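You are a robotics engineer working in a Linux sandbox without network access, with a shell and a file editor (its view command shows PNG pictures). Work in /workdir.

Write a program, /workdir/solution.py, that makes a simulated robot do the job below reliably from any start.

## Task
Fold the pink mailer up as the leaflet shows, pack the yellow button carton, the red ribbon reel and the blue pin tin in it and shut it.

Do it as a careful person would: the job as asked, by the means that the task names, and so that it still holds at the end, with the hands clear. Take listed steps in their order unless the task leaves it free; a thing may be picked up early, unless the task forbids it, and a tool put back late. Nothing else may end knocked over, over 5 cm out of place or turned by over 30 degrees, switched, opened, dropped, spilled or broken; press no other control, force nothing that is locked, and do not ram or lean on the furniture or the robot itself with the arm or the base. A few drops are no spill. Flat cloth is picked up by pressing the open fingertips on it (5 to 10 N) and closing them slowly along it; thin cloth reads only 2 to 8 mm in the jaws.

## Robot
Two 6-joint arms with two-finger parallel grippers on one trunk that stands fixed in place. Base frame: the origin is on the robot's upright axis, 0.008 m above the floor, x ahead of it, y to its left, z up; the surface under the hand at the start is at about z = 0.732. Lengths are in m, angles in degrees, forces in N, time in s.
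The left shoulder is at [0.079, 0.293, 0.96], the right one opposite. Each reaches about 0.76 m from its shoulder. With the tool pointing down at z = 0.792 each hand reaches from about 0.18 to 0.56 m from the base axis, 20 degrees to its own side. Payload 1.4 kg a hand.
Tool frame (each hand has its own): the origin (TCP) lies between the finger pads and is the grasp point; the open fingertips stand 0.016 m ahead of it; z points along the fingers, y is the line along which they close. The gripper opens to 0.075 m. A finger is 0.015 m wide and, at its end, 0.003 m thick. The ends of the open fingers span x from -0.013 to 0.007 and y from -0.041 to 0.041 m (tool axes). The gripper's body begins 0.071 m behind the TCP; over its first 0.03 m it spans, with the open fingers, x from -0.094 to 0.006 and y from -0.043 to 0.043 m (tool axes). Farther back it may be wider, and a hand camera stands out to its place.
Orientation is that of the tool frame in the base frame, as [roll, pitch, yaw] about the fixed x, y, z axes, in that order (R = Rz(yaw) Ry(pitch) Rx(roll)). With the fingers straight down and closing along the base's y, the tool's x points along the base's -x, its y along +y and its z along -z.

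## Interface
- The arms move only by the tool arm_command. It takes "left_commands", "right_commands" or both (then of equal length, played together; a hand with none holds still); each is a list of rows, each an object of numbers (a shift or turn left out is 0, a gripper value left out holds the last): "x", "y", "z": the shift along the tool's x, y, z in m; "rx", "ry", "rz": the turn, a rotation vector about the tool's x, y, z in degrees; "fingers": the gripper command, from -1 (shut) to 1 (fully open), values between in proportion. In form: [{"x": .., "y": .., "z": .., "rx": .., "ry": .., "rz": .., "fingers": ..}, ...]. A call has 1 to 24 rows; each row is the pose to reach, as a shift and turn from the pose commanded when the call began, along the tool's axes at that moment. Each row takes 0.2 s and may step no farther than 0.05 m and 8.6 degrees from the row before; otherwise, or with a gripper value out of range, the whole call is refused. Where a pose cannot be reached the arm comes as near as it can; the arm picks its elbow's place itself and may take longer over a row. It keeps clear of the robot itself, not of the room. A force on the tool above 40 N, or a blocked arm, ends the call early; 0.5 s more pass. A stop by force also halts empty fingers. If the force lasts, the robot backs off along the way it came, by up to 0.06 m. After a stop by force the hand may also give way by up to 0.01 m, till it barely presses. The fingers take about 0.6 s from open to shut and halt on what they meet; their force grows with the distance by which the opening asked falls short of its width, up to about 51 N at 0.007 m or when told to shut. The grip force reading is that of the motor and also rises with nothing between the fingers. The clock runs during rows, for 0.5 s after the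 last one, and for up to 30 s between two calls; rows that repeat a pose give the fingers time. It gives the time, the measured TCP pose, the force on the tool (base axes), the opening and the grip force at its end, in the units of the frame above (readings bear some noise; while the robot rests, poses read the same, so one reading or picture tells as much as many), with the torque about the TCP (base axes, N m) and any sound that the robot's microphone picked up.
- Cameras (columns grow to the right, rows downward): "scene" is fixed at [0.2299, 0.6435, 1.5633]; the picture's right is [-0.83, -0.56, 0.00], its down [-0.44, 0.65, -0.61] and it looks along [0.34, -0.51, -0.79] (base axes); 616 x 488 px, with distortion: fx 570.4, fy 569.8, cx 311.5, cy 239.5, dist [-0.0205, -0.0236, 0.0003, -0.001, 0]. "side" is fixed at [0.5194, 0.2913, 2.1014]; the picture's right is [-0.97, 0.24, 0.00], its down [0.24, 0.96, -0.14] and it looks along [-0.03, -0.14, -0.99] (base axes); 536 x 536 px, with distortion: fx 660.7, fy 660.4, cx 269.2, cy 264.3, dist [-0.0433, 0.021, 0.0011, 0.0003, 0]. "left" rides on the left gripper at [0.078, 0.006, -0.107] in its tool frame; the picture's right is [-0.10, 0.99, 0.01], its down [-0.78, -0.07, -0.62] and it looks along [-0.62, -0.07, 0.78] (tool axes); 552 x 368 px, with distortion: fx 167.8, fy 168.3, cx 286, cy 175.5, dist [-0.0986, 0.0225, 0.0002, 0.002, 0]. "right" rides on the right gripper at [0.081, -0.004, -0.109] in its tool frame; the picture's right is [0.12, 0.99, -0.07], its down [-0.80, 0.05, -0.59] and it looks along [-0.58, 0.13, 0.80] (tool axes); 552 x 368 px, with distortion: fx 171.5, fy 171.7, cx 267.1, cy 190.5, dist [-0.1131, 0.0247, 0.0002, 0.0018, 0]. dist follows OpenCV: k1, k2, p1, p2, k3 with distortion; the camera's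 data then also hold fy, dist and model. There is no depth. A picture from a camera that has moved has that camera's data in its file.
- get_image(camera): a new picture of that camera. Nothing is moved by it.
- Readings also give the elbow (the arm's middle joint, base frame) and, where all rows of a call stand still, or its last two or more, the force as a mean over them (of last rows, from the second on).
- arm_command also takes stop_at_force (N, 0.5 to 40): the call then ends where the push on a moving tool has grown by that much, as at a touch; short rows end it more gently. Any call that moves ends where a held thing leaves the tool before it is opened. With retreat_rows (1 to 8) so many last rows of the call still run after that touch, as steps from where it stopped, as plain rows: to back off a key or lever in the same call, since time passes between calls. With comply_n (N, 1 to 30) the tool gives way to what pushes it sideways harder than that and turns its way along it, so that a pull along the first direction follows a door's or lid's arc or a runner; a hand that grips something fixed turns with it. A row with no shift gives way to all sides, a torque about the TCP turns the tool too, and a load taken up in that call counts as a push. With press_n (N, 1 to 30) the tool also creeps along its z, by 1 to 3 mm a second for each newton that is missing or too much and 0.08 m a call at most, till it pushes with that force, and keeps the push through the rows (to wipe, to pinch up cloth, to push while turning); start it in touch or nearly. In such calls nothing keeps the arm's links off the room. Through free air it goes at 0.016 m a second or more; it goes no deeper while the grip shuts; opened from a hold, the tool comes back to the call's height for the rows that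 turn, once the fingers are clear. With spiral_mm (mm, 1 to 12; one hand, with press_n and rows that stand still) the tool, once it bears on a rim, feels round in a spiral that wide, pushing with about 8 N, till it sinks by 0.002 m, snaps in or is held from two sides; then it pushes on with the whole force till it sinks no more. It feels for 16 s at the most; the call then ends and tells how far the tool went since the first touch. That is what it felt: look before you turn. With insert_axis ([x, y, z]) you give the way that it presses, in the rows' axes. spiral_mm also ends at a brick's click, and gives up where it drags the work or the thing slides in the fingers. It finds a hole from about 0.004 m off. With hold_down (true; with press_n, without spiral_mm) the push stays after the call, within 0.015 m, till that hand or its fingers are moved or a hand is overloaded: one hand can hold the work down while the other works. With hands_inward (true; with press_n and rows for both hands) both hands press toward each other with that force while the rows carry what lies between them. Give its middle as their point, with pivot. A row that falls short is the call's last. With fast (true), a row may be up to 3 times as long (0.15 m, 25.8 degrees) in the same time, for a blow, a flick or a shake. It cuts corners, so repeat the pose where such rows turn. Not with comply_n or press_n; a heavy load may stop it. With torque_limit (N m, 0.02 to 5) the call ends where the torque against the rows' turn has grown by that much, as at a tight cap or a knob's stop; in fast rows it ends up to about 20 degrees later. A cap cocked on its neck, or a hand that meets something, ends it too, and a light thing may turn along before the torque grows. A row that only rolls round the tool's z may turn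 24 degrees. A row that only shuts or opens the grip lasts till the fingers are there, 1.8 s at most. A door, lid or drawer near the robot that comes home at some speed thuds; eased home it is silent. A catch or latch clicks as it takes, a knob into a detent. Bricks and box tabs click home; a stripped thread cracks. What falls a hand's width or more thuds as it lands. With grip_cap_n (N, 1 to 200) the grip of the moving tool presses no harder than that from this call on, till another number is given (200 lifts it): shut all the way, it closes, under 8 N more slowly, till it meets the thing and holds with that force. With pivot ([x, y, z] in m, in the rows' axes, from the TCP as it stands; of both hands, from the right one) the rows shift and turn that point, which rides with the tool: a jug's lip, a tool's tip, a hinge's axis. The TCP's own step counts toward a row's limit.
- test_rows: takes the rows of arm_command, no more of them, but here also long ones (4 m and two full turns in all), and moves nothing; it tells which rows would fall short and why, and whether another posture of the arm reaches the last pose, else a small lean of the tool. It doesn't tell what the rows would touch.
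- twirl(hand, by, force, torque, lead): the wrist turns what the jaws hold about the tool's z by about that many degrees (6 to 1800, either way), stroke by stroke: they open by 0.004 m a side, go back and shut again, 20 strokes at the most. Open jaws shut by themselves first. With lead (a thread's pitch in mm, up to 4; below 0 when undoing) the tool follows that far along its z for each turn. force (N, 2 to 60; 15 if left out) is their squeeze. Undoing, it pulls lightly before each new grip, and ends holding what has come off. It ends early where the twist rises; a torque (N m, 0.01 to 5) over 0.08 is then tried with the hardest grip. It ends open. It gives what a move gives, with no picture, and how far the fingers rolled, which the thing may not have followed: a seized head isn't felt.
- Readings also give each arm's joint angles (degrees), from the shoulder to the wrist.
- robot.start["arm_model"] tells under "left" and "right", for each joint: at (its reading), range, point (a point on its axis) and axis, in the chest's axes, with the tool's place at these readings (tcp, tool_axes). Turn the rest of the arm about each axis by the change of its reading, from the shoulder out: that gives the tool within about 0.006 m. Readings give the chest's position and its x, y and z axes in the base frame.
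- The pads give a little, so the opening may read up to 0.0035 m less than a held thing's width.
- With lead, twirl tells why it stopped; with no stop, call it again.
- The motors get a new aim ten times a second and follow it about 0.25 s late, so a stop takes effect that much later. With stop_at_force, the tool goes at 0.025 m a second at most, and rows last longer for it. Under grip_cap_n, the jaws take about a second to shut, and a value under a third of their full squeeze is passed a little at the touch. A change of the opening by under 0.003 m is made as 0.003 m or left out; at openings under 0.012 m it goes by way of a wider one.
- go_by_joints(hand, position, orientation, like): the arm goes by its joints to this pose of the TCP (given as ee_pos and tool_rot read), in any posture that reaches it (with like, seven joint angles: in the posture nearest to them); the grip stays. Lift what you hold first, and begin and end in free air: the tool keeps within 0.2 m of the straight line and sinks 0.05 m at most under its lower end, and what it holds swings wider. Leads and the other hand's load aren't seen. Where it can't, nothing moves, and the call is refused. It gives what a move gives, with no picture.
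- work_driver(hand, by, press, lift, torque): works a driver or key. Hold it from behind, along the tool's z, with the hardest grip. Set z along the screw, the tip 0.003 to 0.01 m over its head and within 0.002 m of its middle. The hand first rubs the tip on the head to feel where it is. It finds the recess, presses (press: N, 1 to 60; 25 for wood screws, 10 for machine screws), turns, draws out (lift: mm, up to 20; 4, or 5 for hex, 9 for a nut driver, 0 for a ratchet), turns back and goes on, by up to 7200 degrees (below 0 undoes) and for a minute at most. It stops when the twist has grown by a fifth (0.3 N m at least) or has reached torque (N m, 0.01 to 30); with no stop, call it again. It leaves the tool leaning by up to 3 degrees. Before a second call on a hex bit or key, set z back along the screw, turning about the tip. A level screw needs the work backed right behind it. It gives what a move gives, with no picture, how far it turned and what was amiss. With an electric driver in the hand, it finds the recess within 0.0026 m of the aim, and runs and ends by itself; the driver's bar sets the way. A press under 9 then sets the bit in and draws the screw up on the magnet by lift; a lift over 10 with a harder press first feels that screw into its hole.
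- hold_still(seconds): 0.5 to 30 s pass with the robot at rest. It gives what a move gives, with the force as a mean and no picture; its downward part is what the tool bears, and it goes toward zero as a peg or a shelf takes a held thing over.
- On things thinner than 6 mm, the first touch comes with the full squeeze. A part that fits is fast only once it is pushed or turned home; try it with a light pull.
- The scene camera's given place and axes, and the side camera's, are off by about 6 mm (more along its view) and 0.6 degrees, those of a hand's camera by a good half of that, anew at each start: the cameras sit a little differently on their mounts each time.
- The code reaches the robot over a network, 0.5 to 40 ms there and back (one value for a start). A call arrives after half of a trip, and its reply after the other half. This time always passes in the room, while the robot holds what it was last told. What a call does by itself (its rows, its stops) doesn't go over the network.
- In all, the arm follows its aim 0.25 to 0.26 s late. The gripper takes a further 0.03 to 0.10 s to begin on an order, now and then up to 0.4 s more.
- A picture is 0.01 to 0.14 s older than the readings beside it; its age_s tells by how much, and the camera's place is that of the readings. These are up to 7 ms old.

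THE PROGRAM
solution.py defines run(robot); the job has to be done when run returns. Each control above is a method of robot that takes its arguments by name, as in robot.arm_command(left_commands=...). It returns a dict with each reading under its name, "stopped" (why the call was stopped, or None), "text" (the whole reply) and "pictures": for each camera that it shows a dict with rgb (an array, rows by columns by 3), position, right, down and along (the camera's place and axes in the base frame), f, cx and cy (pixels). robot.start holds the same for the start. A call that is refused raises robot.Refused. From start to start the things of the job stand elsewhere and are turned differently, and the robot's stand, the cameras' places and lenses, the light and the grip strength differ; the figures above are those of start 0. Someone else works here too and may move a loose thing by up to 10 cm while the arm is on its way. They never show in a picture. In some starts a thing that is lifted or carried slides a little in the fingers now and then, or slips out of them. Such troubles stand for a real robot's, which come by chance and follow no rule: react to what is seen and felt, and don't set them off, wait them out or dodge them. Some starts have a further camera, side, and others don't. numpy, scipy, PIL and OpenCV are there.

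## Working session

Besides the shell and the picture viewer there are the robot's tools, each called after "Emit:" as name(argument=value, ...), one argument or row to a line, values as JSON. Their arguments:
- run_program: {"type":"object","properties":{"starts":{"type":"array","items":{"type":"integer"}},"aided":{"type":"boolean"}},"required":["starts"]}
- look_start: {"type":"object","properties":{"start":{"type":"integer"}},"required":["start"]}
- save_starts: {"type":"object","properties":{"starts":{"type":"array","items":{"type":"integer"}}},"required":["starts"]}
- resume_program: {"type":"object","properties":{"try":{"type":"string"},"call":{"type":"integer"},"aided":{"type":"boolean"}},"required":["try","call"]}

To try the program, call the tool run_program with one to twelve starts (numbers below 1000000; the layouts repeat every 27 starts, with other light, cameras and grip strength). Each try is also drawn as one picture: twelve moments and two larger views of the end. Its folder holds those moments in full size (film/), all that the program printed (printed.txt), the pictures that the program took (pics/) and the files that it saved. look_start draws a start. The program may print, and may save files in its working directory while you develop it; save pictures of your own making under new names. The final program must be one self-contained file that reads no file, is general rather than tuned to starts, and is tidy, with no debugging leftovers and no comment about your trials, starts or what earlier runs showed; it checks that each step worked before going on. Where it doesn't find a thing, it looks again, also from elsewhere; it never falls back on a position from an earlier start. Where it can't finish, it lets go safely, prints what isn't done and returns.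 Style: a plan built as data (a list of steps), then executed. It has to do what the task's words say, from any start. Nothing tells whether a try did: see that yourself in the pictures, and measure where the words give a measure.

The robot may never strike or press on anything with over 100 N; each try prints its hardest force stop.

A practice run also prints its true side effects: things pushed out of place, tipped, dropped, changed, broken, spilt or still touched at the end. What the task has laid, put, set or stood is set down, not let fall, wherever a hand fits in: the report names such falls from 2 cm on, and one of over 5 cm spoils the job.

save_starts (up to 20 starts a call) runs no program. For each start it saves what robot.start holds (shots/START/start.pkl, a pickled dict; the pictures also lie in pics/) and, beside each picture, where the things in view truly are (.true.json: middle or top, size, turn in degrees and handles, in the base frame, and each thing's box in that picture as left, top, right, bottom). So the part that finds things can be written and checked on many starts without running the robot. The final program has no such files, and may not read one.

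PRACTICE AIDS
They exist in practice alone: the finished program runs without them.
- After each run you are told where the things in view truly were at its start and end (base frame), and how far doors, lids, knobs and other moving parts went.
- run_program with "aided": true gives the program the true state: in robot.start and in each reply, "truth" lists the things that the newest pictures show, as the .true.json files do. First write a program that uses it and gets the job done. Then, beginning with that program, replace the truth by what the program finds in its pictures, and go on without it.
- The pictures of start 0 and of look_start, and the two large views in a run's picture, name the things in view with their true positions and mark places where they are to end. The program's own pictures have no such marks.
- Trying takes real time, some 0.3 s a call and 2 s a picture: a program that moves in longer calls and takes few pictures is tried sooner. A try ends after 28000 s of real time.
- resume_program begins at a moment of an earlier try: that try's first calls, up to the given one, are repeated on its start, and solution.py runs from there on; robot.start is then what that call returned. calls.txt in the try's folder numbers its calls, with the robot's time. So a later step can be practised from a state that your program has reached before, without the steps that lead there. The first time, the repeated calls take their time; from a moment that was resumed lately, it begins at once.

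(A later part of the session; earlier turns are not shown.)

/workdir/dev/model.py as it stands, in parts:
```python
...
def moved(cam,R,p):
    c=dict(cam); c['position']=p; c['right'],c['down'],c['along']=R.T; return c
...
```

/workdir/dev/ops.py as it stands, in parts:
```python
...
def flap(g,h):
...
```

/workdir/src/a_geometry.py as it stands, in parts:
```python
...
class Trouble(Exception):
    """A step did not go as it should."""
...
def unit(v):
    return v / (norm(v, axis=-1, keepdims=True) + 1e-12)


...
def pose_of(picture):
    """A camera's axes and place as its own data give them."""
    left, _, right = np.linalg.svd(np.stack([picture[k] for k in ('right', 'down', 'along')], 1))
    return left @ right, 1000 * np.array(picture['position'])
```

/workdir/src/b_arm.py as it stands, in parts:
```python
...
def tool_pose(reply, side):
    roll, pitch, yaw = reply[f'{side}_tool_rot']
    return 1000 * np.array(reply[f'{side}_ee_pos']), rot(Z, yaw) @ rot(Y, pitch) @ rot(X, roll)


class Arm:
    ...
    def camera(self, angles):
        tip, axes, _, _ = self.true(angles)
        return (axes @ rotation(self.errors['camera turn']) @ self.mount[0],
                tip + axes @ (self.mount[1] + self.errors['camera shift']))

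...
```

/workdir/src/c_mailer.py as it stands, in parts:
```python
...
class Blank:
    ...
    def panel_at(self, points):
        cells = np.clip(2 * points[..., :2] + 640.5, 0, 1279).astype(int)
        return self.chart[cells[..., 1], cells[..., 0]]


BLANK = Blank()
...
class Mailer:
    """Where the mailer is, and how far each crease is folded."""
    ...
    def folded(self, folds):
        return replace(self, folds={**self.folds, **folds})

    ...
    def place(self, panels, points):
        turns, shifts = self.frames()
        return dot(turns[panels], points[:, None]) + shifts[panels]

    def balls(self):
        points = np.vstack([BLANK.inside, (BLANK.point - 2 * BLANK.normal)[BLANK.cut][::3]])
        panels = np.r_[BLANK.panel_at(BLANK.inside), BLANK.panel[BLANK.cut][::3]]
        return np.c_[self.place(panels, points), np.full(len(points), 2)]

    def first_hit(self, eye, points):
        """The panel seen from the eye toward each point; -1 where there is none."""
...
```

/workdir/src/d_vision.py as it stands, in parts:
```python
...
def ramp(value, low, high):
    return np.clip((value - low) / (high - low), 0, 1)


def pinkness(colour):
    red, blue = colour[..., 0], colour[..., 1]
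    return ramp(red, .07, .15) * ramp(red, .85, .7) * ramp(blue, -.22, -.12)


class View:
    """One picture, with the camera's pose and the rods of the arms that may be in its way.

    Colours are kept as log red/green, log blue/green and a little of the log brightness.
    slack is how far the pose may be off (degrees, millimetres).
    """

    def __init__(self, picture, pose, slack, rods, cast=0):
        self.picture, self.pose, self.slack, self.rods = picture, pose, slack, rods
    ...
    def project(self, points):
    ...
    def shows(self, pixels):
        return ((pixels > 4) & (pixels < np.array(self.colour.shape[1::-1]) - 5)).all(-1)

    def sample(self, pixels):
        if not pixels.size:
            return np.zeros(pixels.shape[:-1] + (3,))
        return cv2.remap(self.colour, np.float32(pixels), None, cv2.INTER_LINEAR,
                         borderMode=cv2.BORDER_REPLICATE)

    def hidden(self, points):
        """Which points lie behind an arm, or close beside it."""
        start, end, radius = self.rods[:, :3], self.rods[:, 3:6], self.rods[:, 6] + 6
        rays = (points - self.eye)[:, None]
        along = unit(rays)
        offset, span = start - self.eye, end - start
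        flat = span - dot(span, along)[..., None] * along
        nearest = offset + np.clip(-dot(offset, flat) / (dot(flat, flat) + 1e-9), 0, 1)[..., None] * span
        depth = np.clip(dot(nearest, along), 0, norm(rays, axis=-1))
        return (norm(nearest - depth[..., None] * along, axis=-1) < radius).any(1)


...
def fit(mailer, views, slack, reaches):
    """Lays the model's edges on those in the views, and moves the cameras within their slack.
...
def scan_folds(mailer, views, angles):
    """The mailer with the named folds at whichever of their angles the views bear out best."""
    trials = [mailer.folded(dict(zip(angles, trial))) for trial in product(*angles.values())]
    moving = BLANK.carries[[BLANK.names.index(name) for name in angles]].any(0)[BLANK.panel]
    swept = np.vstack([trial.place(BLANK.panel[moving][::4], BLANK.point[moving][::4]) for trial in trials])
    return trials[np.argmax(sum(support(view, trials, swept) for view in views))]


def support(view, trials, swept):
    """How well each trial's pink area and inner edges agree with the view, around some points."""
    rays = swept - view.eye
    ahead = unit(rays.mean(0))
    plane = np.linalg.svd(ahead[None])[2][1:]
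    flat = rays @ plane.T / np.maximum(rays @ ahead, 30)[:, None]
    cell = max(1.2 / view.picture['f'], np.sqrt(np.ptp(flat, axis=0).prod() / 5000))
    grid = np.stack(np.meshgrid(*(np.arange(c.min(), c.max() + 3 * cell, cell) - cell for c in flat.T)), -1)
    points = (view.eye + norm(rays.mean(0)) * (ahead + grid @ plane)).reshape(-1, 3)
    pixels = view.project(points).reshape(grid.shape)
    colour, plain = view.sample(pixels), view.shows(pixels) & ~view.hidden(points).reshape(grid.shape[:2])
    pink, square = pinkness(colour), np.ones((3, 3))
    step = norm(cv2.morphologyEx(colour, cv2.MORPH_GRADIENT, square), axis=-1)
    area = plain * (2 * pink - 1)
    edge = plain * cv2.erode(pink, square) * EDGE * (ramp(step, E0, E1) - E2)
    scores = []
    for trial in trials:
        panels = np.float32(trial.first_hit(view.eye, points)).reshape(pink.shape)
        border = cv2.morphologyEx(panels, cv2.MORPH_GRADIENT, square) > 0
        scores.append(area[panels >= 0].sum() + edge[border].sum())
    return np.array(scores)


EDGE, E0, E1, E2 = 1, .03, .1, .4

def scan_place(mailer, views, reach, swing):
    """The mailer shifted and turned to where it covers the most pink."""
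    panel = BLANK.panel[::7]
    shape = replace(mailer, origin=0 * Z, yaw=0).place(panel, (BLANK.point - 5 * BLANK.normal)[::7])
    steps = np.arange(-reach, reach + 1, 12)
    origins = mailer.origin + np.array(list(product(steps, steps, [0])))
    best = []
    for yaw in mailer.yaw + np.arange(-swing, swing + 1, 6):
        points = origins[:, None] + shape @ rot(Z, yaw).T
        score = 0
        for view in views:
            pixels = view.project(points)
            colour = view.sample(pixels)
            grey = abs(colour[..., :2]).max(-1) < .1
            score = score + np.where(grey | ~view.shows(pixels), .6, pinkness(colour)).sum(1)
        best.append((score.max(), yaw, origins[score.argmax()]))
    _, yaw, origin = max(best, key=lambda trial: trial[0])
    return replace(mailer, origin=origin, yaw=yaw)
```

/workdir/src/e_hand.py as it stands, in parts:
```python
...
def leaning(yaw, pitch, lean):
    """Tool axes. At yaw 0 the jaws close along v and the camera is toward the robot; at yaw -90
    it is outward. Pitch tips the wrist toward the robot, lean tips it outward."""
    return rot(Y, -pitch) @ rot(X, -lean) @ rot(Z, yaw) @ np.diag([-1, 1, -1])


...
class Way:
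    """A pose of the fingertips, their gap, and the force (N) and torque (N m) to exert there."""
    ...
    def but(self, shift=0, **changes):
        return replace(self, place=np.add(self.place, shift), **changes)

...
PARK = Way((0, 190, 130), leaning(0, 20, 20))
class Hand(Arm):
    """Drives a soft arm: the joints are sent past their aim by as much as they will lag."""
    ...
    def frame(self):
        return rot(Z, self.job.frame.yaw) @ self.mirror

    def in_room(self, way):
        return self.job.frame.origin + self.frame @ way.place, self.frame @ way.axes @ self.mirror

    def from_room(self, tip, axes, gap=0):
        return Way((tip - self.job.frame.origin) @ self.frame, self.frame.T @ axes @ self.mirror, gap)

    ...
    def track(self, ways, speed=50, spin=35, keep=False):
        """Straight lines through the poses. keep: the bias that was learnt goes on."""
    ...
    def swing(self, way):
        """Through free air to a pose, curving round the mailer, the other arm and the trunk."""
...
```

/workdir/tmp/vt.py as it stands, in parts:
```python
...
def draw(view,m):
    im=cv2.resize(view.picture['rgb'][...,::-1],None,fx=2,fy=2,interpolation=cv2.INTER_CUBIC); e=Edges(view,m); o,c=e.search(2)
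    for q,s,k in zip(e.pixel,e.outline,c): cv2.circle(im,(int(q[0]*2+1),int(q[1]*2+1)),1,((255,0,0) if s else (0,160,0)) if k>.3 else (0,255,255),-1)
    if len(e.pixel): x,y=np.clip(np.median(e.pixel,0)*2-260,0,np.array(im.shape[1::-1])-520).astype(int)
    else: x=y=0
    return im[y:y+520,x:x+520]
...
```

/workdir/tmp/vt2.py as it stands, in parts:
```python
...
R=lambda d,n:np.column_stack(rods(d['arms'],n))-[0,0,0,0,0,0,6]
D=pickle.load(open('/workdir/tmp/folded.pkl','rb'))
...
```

```bash
cd /workdir/tmp && cat > vt3.py <<'E'
exec(open('vt2.py').read().split('for d in D[')[0])
ims=[]
for d in D:
    if d['tag'] not in sys.argv: continue
    true=Mailer(d['c'],d['yaw']).folded(d['ang'])
    V=[View(d['pics'][n][0],fixed.get(n,d['pics'][n][1:]),(.02,.3) if n in fixed else (.4,1.2),R(d,n)) for n in ('scene','left','right')]
    ims.append(np.hstack([draw(v,true)[40:-40,20:-20] for v in V]))
cv2.imwrite('a.png',np.vstack(ims))
E
python3 vt3.py 080@278 084@512
```

```text
(no output)
```

View /workdir/tmp/a.png

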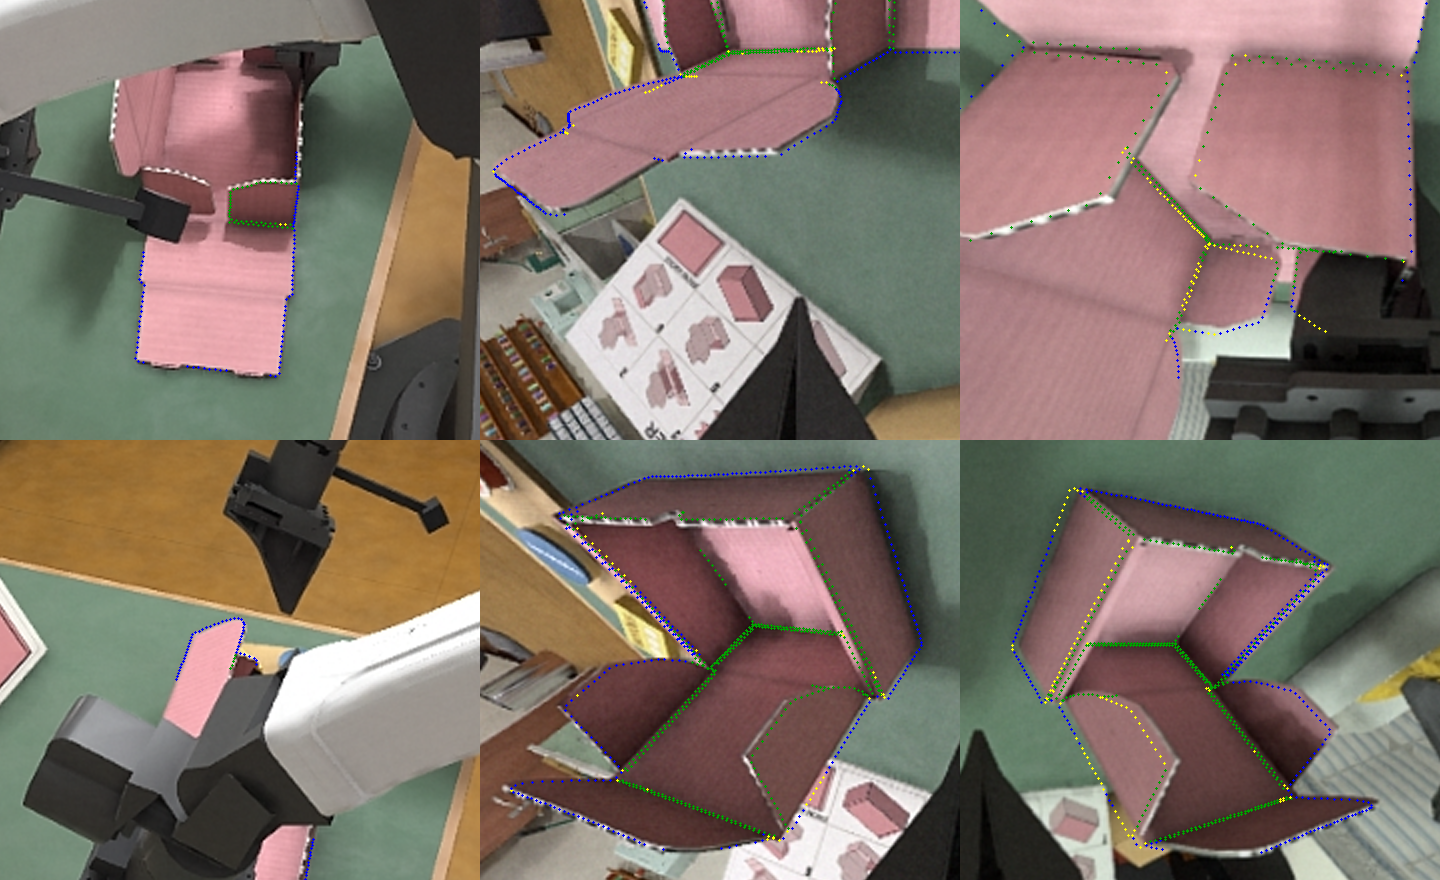

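```bash
cd /workdir && python3 - <<'E'
s=open('/workdir/src/d_vision.py').read()
s=s.replace("""    area = plain * (2 * pink - 1)
    edge = plain * cv2.erode(pink, square) * EDGE""","""    other = (1 - pink) * (1 - greyness(colour))
    area = plain * (pink - other - .2 * (1 - pink))
    edge = plain * cv2.erode(1 - other, square) * EDGE""")
s=s.replace('''class View:''','''def greyness(colour):
    return ramp(abs(colour[..., :2]).max(-1), .16, .1)


class View:''')
s=s.replace("""            grey = abs(colour[..., :2]).max(-1) < .1
            score = score + np.where(grey | ~view.shows(pixels), .6, pinkness(colour)).sum(1)""","""            cover = np.maximum(pinkness(colour), .6 * greyness(colour))
            score = score + np.where(view.shows(pixels), cover, .6).sum(1)""")
open('/workdir/src/d_vision.py','w').write(s)
E
cd tmp; cat > vt4.py <<'E'
exec(open('vt2.py').read().split('for d in D[')[0])
import d_vision as dv
for tag,k in (('080@278','left front ear'),('084@512','right wing'),('080@394','right wing'),('084@478','left wing'),('070@198','right back ear')):
    d=[d for d in D if d['tag']==tag][0]
    true=Mailer(d['c'],d['yaw']).folded(d['ang']); print(tag,k,true.folds[k])
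    for n in ('scene','left','right'):
        v=View(d['pics'][n][0],fixed.get(n,d['pics'][n][1:]),(.02,.3) if n in fixed else (.4,1.2),R(d,n))
        trials=[true.folded({k:a}) for a in range(0,131,10)]; mv=BLANK.panel==BLANK.names.index(k); sw=np.vstack([t.place(BLANK.panel[mv],BLANK.point[mv]) for t in trials])
        dv.EDGE=0; a=support(v,trials,sw); dv.EDGE=1; e=support(v,trials,sw)-a
        print(' ',n[:2],(a-a.max()).round().astype(int),(e-e.max()).round().astype(int))
E
python3 vt4.py
```

```text
080@278 left front ear 88.8
  sc [ -8  -9  -3  -1  -1  -1  -1   0  -2  -2  -5  -8  -8 -11] [-45 -47 -59 -71 -76 -78 -75 -75 -48   0  -2 -55 -73 -72]
  le [0 0 0 0 0 0 0 0 0 0 0 0 0 0] [0 0 0 0 0 0 0 0 0 0 0 0 0 0]
  ri [-26 -26 -26 -27 -36 -45 -44 -24  -9  -3   0  -6 -23 -39] [-18 -18 -18 -18 -14  -8   0 -11 -10  -7 -10 -16 -25 -13]
084@512 right wing 87.3
  sc [-41 -37 -37 -19 -15 -32 -39 -33 -16   0 -19 -32 -37 -37] [-6 -6 -6  0 -5 -4 -6 -6 -6 -6  0 -4 -6 -6]
  le [-349 -263 -188 -126  -77  -37   -9    0   -7  -42 -100 -180 -278 -400] [ -2 -10 -14 -21 -12  -6 -11 -15 -10   0 -10 -12 -10  -6]
  ri [-975 -902 -781 -554 -258    0  -76  -76  -73  -69  -64  -58  -50  -41] [ -89  -95  -85  -94 -113 -109 -135 -154 -152  -82    0  -23  -80 -100]
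080@394 right wing 1.0
  sc [ -36    0 -127 -244 -324 -351 -346 -330 -305 -279 -250 -227 -201 -178] [  0 -24 -34 -39 -39 -38 -38 -42 -46 -48 -50 -54 -56 -57]
  le [-44 -10   0  -6 -11 -13 -13 -15 -14 -13  -8  -5 -10 -42] [-21   0  -6  -8  -8  -8  -8  -9  -8  -9  -9  -7  -3 -18]
  ri [-40 -60 -74 -60 -41  -5   0   0   0   0   0   0   0   0] [  0 -17 -23 -32 -43 -42 -51 -51 -51 -51 -51 -49 -51 -65]
084@478 left wing 89.8
  sc [-209 -102   -6  -15  -24  -26  -15  -13  -13  -13  -14    0    0    0] [-18 -19 -17 -15 -12 -26 -34 -28 -14   0  -5 -16 -37 -45]
  le [-1341 -1141  -854  -518  -166   -28   -32   -27   -24   -20   -17   -13    -6     0] [-41 -35 -33 -41 -39 -24 -64 -70 -70   0  -5 -27 -50 -66]
  ri [-352 -254 -173 -106  -60  -25   -1    0  -15  -40  -82 -138 -210 -301] [  0  -3  -6  -8  -9  -9  -8  -8 -12 -11 -11  -9  -6  -3]
070@198 right back ear -5.2
  sc [  0 -47 -68 -66 -62 -51 -47 -44 -43 -48 -54 -62 -75 -89] [ -4 -12 -28 -30 -30 -27 -25 -30 -37 -39 -35 -10   0 -19]
  le [0 0 0 0 0 0 0 0 0 0 0 0 0 0] [0 0 0 0 0 0 0 0 0 0 0 0 0 0]
  ri [-34 -34 -35 -34 -30  -1  -1  -2  -2  -1   0   0  -2  -3] [ -5  -6  -8  -6   0  -9 -28 -70 -68 -66 -57 -47 -41 -42]
```

```bash
cd /workdir && python3 - <<'E'
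s=open('/workdir/src/d_vision.py').read()
i=s.index('    scores = []\n'); j=s.index('def scan_place')
s=s[:i]+'''    drawn = np.float32([trial.first_hit(view.eye, points).reshape(pink.shape) for trial in trials])
    area *= cv2.dilate(drawn.min(0), square, iterations=2) < 0
    return np.array([area[panels >= 0].sum() + edge[cv2.morphologyEx(panels, cv2.MORPH_GRADIENT, square) > 0].sum()
                     for panels in drawn])


EDGE, E0, E1, E2 = 2, .02, .07, .4


'''+s[j:]
open('/workdir/src/d_vision.py','w').write(s)
E
cd tmp && python3 vt2.py | cut -c1-150
cd /workdir && cat > src/f_job.py <<'E'
from e_hand import *


# ---------------------------------------------------------------- the robot and what it knows

class Job:
    """Both hands, the cameras, and the mailer as it was last seen."""

    def __init__(self, robot):
        self.robot = robot
        self.hands = {side: Hand(self, side) for side in HANDS}
        self.poses = {name: pose_of(picture) for name, picture in robot.start['pictures'].items()}
        self.casts = dict.fromkeys(self.poses, 0)
        self.mailer = self.frame = self.table = None
        self.loose = set()      # the creases that are broken in and free to swing
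        self.clicks = 0

    def take(self, reply):
        for side, hand in self.hands.items():
            hand.readings = np.array(reply[f'{side}_joint angles'])[JOINTS]
            hand.width = 1000 * reply[f'{side}_grip_width']
        self.clicks += str(reply.get('heard')).count('click')
        return reply

    def wait(self, seconds):
        self.take(self.robot.hold_still(seconds=seconds))

    def play(self, tracks, grip=None):
        """Runs the hands' tracks together."""
        count, done = max(map(len, tracks.values())), 0
        tracks = {hand: track + track[-1:] * (count - len(track)) for hand, track in tracks.items()}
        while done < count:
            rows = {f'{hand.side}_commands': hand.rows(track[done:done + 24]) for hand, track in tracks.items()}
            reply = self.take(self.robot.arm_command(**rows, fast=True, **{'grip_cap_n': grip} if grip else {}))
            stopped = reply['stopped'] or next((key for key in reply if 'out of reach' in key), None)
            if not stopped:
                done += 24
                continue
            for side, hand in self.hands.items():
                hand.sent, hand.in_step = tool_pose(reply, side), False
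                tracks.setdefault(hand, [(hand.goal, hand.gap, hand.load)] * count)
            if 'left the tool' not in stopped:
                for hand in tracks:
                    hand.goal, (hand.load, hand.bias) = hand.angles, np.zeros((2, 6))
                raise Trouble(stopped)
            done += int(stopped.split()[3]) - 1

    def view(self, name, slack=None, picture=None):
        picture = picture or self.take(self.robot.get_image(camera=name))['pictures'][name]
        rods = np.vstack([hand.rods(hand.angles, hand.width)[2 * (side == name):]
                          for side, hand in self.hands.items()])
        if name in self.hands:
            pose, usual = self.hands[name].camera(self.hands[name].angles), (.4, 1.2)
        else:
            pose, usual = self.poses[name], (.02, .3)
        return View(picture, pose, slack or usual, rods, self.casts[name])

    def expect(self, folds):
        self.mailer = self.mailer.folded(folds)
        self.loose |= set(folds)

    def look(self, *scans):
        """Finds the mailer anew. Each scan names folds that are in doubt, with the angles to try."""
        views = [self.view(name) for name in self.poses]
        slack = np.r_[10, 10, 5, [4 * (name in self.loose) for name in self.mailer.folds]]

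        def recognise(mailer):
            mailer, quality, _ = fit(mailer, views, slack, (16, 10, 6, 4, 2))
            for scan in scans:
                mailer, quality, _ = fit(scan_folds(mailer, views, scan), views, slack, (10, 6, 4, 2))
            return mailer, quality

        found = recognise(self.mailer)
        if found[1] < .6:
            found = max(found, recognise(scan_place(self.mailer, views, 120, 36)), key=lambda f: f[1])
        if found[1] < .35:
            raise Trouble('the mailer is not in sight')
        self.mailer = self.frame = found[0]
        return views

    def check(self, margin=12):
        """Looks once more just before a touch, in case the mailer has been moved."""
        before = self.frame
        self.look()
        if norm(self.frame.origin - before.origin) + 2 * abs(self.frame.yaw - before.yaw) > margin:
            raise Trouble('the mailer has been moved')
E
cat > src/g_survey.py <<'E'
from f_job import *


# ---------------------------------------------------------------- getting to know the place

FIRST_GUESS = Mailer(np.array([400., 130., 740.]), 0)

# Poses like those of the work, from which a hand's camera sights the blank: u, v, w, yaw, pitch, lean.
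SIGHTS = [(0, 130, 190, 0, 0, 0), (-10, 90, 110, 0, 25, 0), (0, 140, 95, 0, 20, 38),
          (-50, 120, 100, 55, 10, 30), (60, 110, 100, 60, -5, 30), (20, 80, 130, 70, 25, 50),
          (90, 40, 150, 0, 25, 40), (30, 20, 100, 0, 0, 35), (-30, 20, 130, -90, -15, 25),
          (-50, 40, 100, -90, 0, 8), (60, 90, 100, -90, 5, 0), (50, 100, 110, -70, 45, 0),
          (40, 60, 170, -90, 50, 50), (0, 0, 120, -90, 10, 55), (-60, 30, 95, -90, 20, 35),
          (-20, 150, 130, -45, 10, 10)]
FAR_SIGHTS = {'left': [],
              'right': [(150, 260, 120, -30, 35, 0), (60, 330, 100, 50, 20, 0), (0, 300, 130, 0, 10, 0)]}


def find_blank(job):
    """Finds the flat blank. From here on it is the measure of the room, and of the colours."""
    views = [job.view(name, (4, 10) if name in HANDS else (.6, 8)) for name in job.poses]
    guess = scan_place(FIRST_GUESS, views, 180, 66)
    mailer, quality, _ = fit(guess, views, np.r_[30, 30, 10, np.zeros(16)], (40, 30, 20, 12, 8, 4, 2))
    if quality < .5:
        job.frame = FIRST_GUESS
        raise Trouble('the blank is not in sight')
    job.mailer = job.frame = mailer
    points = mailer.place(BLANK.panel_at(BLANK.inside), BLANK.inside)
    for name, view in zip(job.poses, views):
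        colour, plain = view.colours(points)
        if plain.sum() > 15:
            job.casts[name] = .7 * (np.median(colour[plain], axis=0) - (.25, .08, 0)) * (1, 1, 0)


def sight(job, name, slack):
    """A view with its camera's pose taken from the blank, and how firm that is; None if in doubt."""
    view = job.view(name, slack)
    _, quality, firm = fit(job.mailer, [view], np.zeros(19), (40, 28, 18, 10, 6, 4, 2, 2))
    return view, firm if quality > .6 else None


def calibrate(job):
    """Learns where the hands and all cameras truly are, and where the table is free."""
    find_blank(job)
    blank, views = job.mailer, []
    job.frame = Mailer(np.clip(blank.origin, (370, 60, 0), (410, 120, np.inf)), 0)
    for hand in reversed(job.hands.values()):
        hand.swing(PARK.but((0, 50, 60)))
    for side, hand in job.hands.items():
        sights, poses = [], SIGHTS + FAR_SIGHTS[side]
        for pose in poses:
            hand.swing(Way(pose[:3], leaning(*pose[3:]), 75))
            view, firm = sight(job, side, (4, 20))
            if firm is not None:
                doubt = np.linalg.inv(firm + .01 * np.eye(6)) + np.diag(np.repeat([.18, .7], 3) ** 2)
                weights = np.linalg.cholesky(np.linalg.inv(doubt)).T
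                sights.append((hand.readings, hand.running, view.axes, view.eye, weights))
                views.append(view)
                hand.calibrate(sights)
        if len(sights) < .7 * len(poses) or hand.calibrate(sights) > 2:
            raise Trouble(f'what the {side} camera saw does not agree')
        hand.swing(PARK.but((0, 50, 60)))
    for name in job.poses.keys() - HANDS:
        view, firm = sight(job, name, (.8, 12))
        job.poses[name] = view.axes, view.eye
        if firm is None:
            del job.poses[name]
    job.table, job.frame = Table(blank, views), blank
    job.check(4)


class Table:
    """A map of the table: where it is free, and where things stand on it."""
    CELL, CORNER, SIZE = 6, np.array([100, -450]), (130, 190)

    def __init__(self, blank, views):
        cells = np.indices(self.SIZE).reshape(2, -1).T * self.CELL + self.CORNER
        points = np.c_[cells, np.full(len(cells), blank.origin[2])]
        under = BLANK.panel_at((points - blank.origin) @ rot(Z, blank.yaw)) < 255
        free = 0
        for view in views:
            colour, plain = view.colours(points)
            beside = plain & self.grown(under, 4).ravel() & ~under
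            if beside.any():
                bare = norm((colour - np.median(colour[beside], axis=0))[:, :2], axis=1) < .15
                free = free + plain * (bare - .3)
        free = self.grown(under, 1) | (free.reshape(self.SIZE) > .5)
        _, parts = cv2.connectedComponents(np.uint8(~self.grown(~free, 1)))
        self.free = self.grown(parts == self.at(parts, blank.origin), 1)
        hull = cv2.convexHull(cv2.findNonZero(np.uint8(self.free)))
        self.top = cv2.fillConvexPoly(np.zeros(self.SIZE, np.uint8), hull, 1) > 0
        self.taken = ~self.free & (np.cumsum(self.top, axis=0) > 2)

    def grown(self, cells, count):
        return cv2.dilate(np.uint8(cells).reshape(self.SIZE), np.ones((3, 3)), iterations=count) > 0

    def at(self, cells, points):
        index = np.clip((points[..., :2] - self.CORNER) / self.CELL + .5, 0, np.subtract(self.SIZE, 1))
        return cells[tuple(np.moveaxis(index.astype(int), -1, 0))]

    def best_spot(self, mailer, margin):
        """Where the mailer should be slid to: handy for both arms, on the table, clear of all else."""
        shape = replace(mailer, origin=0 * Z, yaw=0).balls()[:, :3]
        base, near = shape[(abs(shape) < (125, 95, 3)).all(1)], self.grown(self.taken, margin // self.CELL)

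        def cost(spot):
            x, y, yaw = spot
            origin = np.array([x, y, mailer.origin[2]])
            halfway = shape @ rot(Z, (yaw + mailer.yaw) / 2).T + (origin + mailer.origin) / 2
            return (((x - 380) / 15) ** 2 + ((y - 20) / 40) ** 2 + (yaw / 6) ** 2
                    + 3 * self.at(near, shape @ rot(Z, yaw).T + origin).sum()
                    + 2 * self.at(self.taken, halfway).sum()
                    + (~self.at(self.top, base @ rot(Z, yaw).T + origin + 10 * X)).sum())

        x, y, yaw = min(product(range(350, 471, 10), range(0, 271, 10), range(-20, 31, 5)), key=cost)
        return replace(mailer, origin=np.array([x, y, mailer.origin[2]]), yaw=yaw)


def reaching(hand, place):
    """Shut fingertips at a place in the mailer's frame, leaning as that distance asks."""
    tip = hand.job.frame.origin + hand.frame @ place
    x, y, _ = tip - hand.pivots[0]
    pitch = interp(np.hypot(x, y), (380, 670), (10, 44))
    return hand.from_room(tip, rot(Z, np.degrees(np.arctan2(y, x))) @ leaning(0, pitch, 0))


def slide_blank(job):
    """Slides the blank to the best spot with a fingertip on each side flap."""
    blank, spot, hands = job.mailer, job.table.best_spot(job.mailer, 12), job.hands.values()

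    def apart(a, b):
        return norm(a.origin - b.origin) + 2.4 * abs(a.yaw - b.yaw)

    def both(height, push=0):
        job.play({hand: hand.track([reaching(hand, (0, 135, height)).but(force=-push * Z)]) for hand in hands})

    if apart(blank, spot) < 25:
        return
    for hand in hands:
        hand.swing(reaching(hand, (0, 135, 35)))
    job.check()
    both(0)
    both(0, 3)
    ways = {hand: [] for hand in hands}
    for share in np.linspace(0, 1, int(apart(blank, spot) / 20) + 2):
        job.frame = Mailer(blank.origin + share * (spot.origin - blank.origin),
                           blank.yaw + share * (spot.yaw - blank.yaw))
        for hand in hands:
            ways[hand].append(hand.in_room(reaching(hand, (0, 135, 0))))
    for hand in hands:
        path = [hand.from_room(*pose) for pose in ways[hand]]
        ways[hand] = [b.but(force=1.3 * unit(b.place - a.place) - 3 * Z) for a, b in zip(path, path[1:])]
    job.play({hand: hand.track(ways[hand], speed=35) for hand in hands})
    both(0)
    both(40)
    job.mailer = spot
    job.look()
    if apart(job.mailer, spot) > 25:
        raise Trouble('the blank did not slide all the way')
E
python3 - <<'E'
s=open('/workdir/src/d_vision.py').read()
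s=s.replace('''    def hidden(self, points):''','''    def colours(self, points):
        """The colour toward each point, and whether the point is in plain sight."""
        pixels = self.project(points)
        return self.sample(pixels[None])[0], self.shows(pixels) & ~self.hidden(points)

    def hidden(self, points):''')
s=s.replace("""    pixels = view.project(points).reshape(grid.shape)
    colour, plain = view.sample(pixels), view.shows(pixels) & ~view.hidden(points).reshape(grid.shape[:2])
""","""    colour, plain = (part.reshape(grid.shape[:2] + part.shape[1:]) for part in view.colours(points))
""")
open('/workdir/src/d_vision.py','w').write(s)
E
```

```text
070@148 [82, 81, 0, 0] ['right back ear -5>48'] 1.9
070@172 [82, 72, 0, 0] [] 2.1
070@198 [76, 72, 0, 0] [] 2.0
070@228 [76, 74, 0, 0] ['back 74>68', 'lid 2>-6'] 1.9
070@252 [75, 69, 0, 0] ['left back ear 86>60', 'right front ear 88>96'] 2.0
071@278 [90, 82, 0, 0] ['left front ear 89>102', 'left back ear 86>96'] 1.9
071@309 [90, 83, 50, 1] [] 1.9
079@278 [90, 82, 0, 0] ['left front ear 89>96', 'left back ear 86>96'] 1.9
079@325 [90, 84, 90, 1] ['tuck -1>20', 'left wing -0>12', 'right back ear 84>90', 'right wing -0>12'] 1.8
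080@278 [90, 82, 0, 0] ['left front ear 89>96'] 1.9
080@324 [90, 87, 90, 1] ['right back ear 84>90'] 1.9
080@394 [90, 88, 90, 90] ['front 90>80', 'tuck -1>5', 'left wing -0>6'] 1.5
081@429 [89, 89, 90, 90] [] 1.5
081@454 [89, 88, 90, 90] ['front 89>96', 'right wing 68>78'] 1.5
081@498 [90, 89, 90, 90] ['front 90>108', 'right wing 68>78'] 1.6
082@430 [90, 89, 90, 90] ['tuck 58>65'] 1.6
082@462 [90, 89, 90, 90] ['front 90>100', 'right wing 89>96'] 1.6
082@505 [90, 89, 90, 90] ['front 90>104', 'right wing 88>102'] 1.6
082@512 [90, 89, 90, 90] ['front 90>80', 'left wing 86>54', 'right wing 88>96'] 1.5
084@437 [90, 89, 90, 90] ['right wing 87>96'] 1.6
084@478 [90, 89, 90, 90] ['front 90>100', 'tuck -1>10', 'right wing 87>102'] 1.7
084@505 [90, 89, 90, 90] ['back 89>98', 'lid -15>0', 'tuck 59>120', 'right wing 87>60'] 1.6
084@512 [90, 89, 90, 90] ['front 90>80', 'left wing 90>54', 'right wing 87>96'] 1.6
086@541 [90, 91, 90, 90] ['right wing 87>96'] 1.5
088@541 [90, 91, 90, 90] [] 1.6
```

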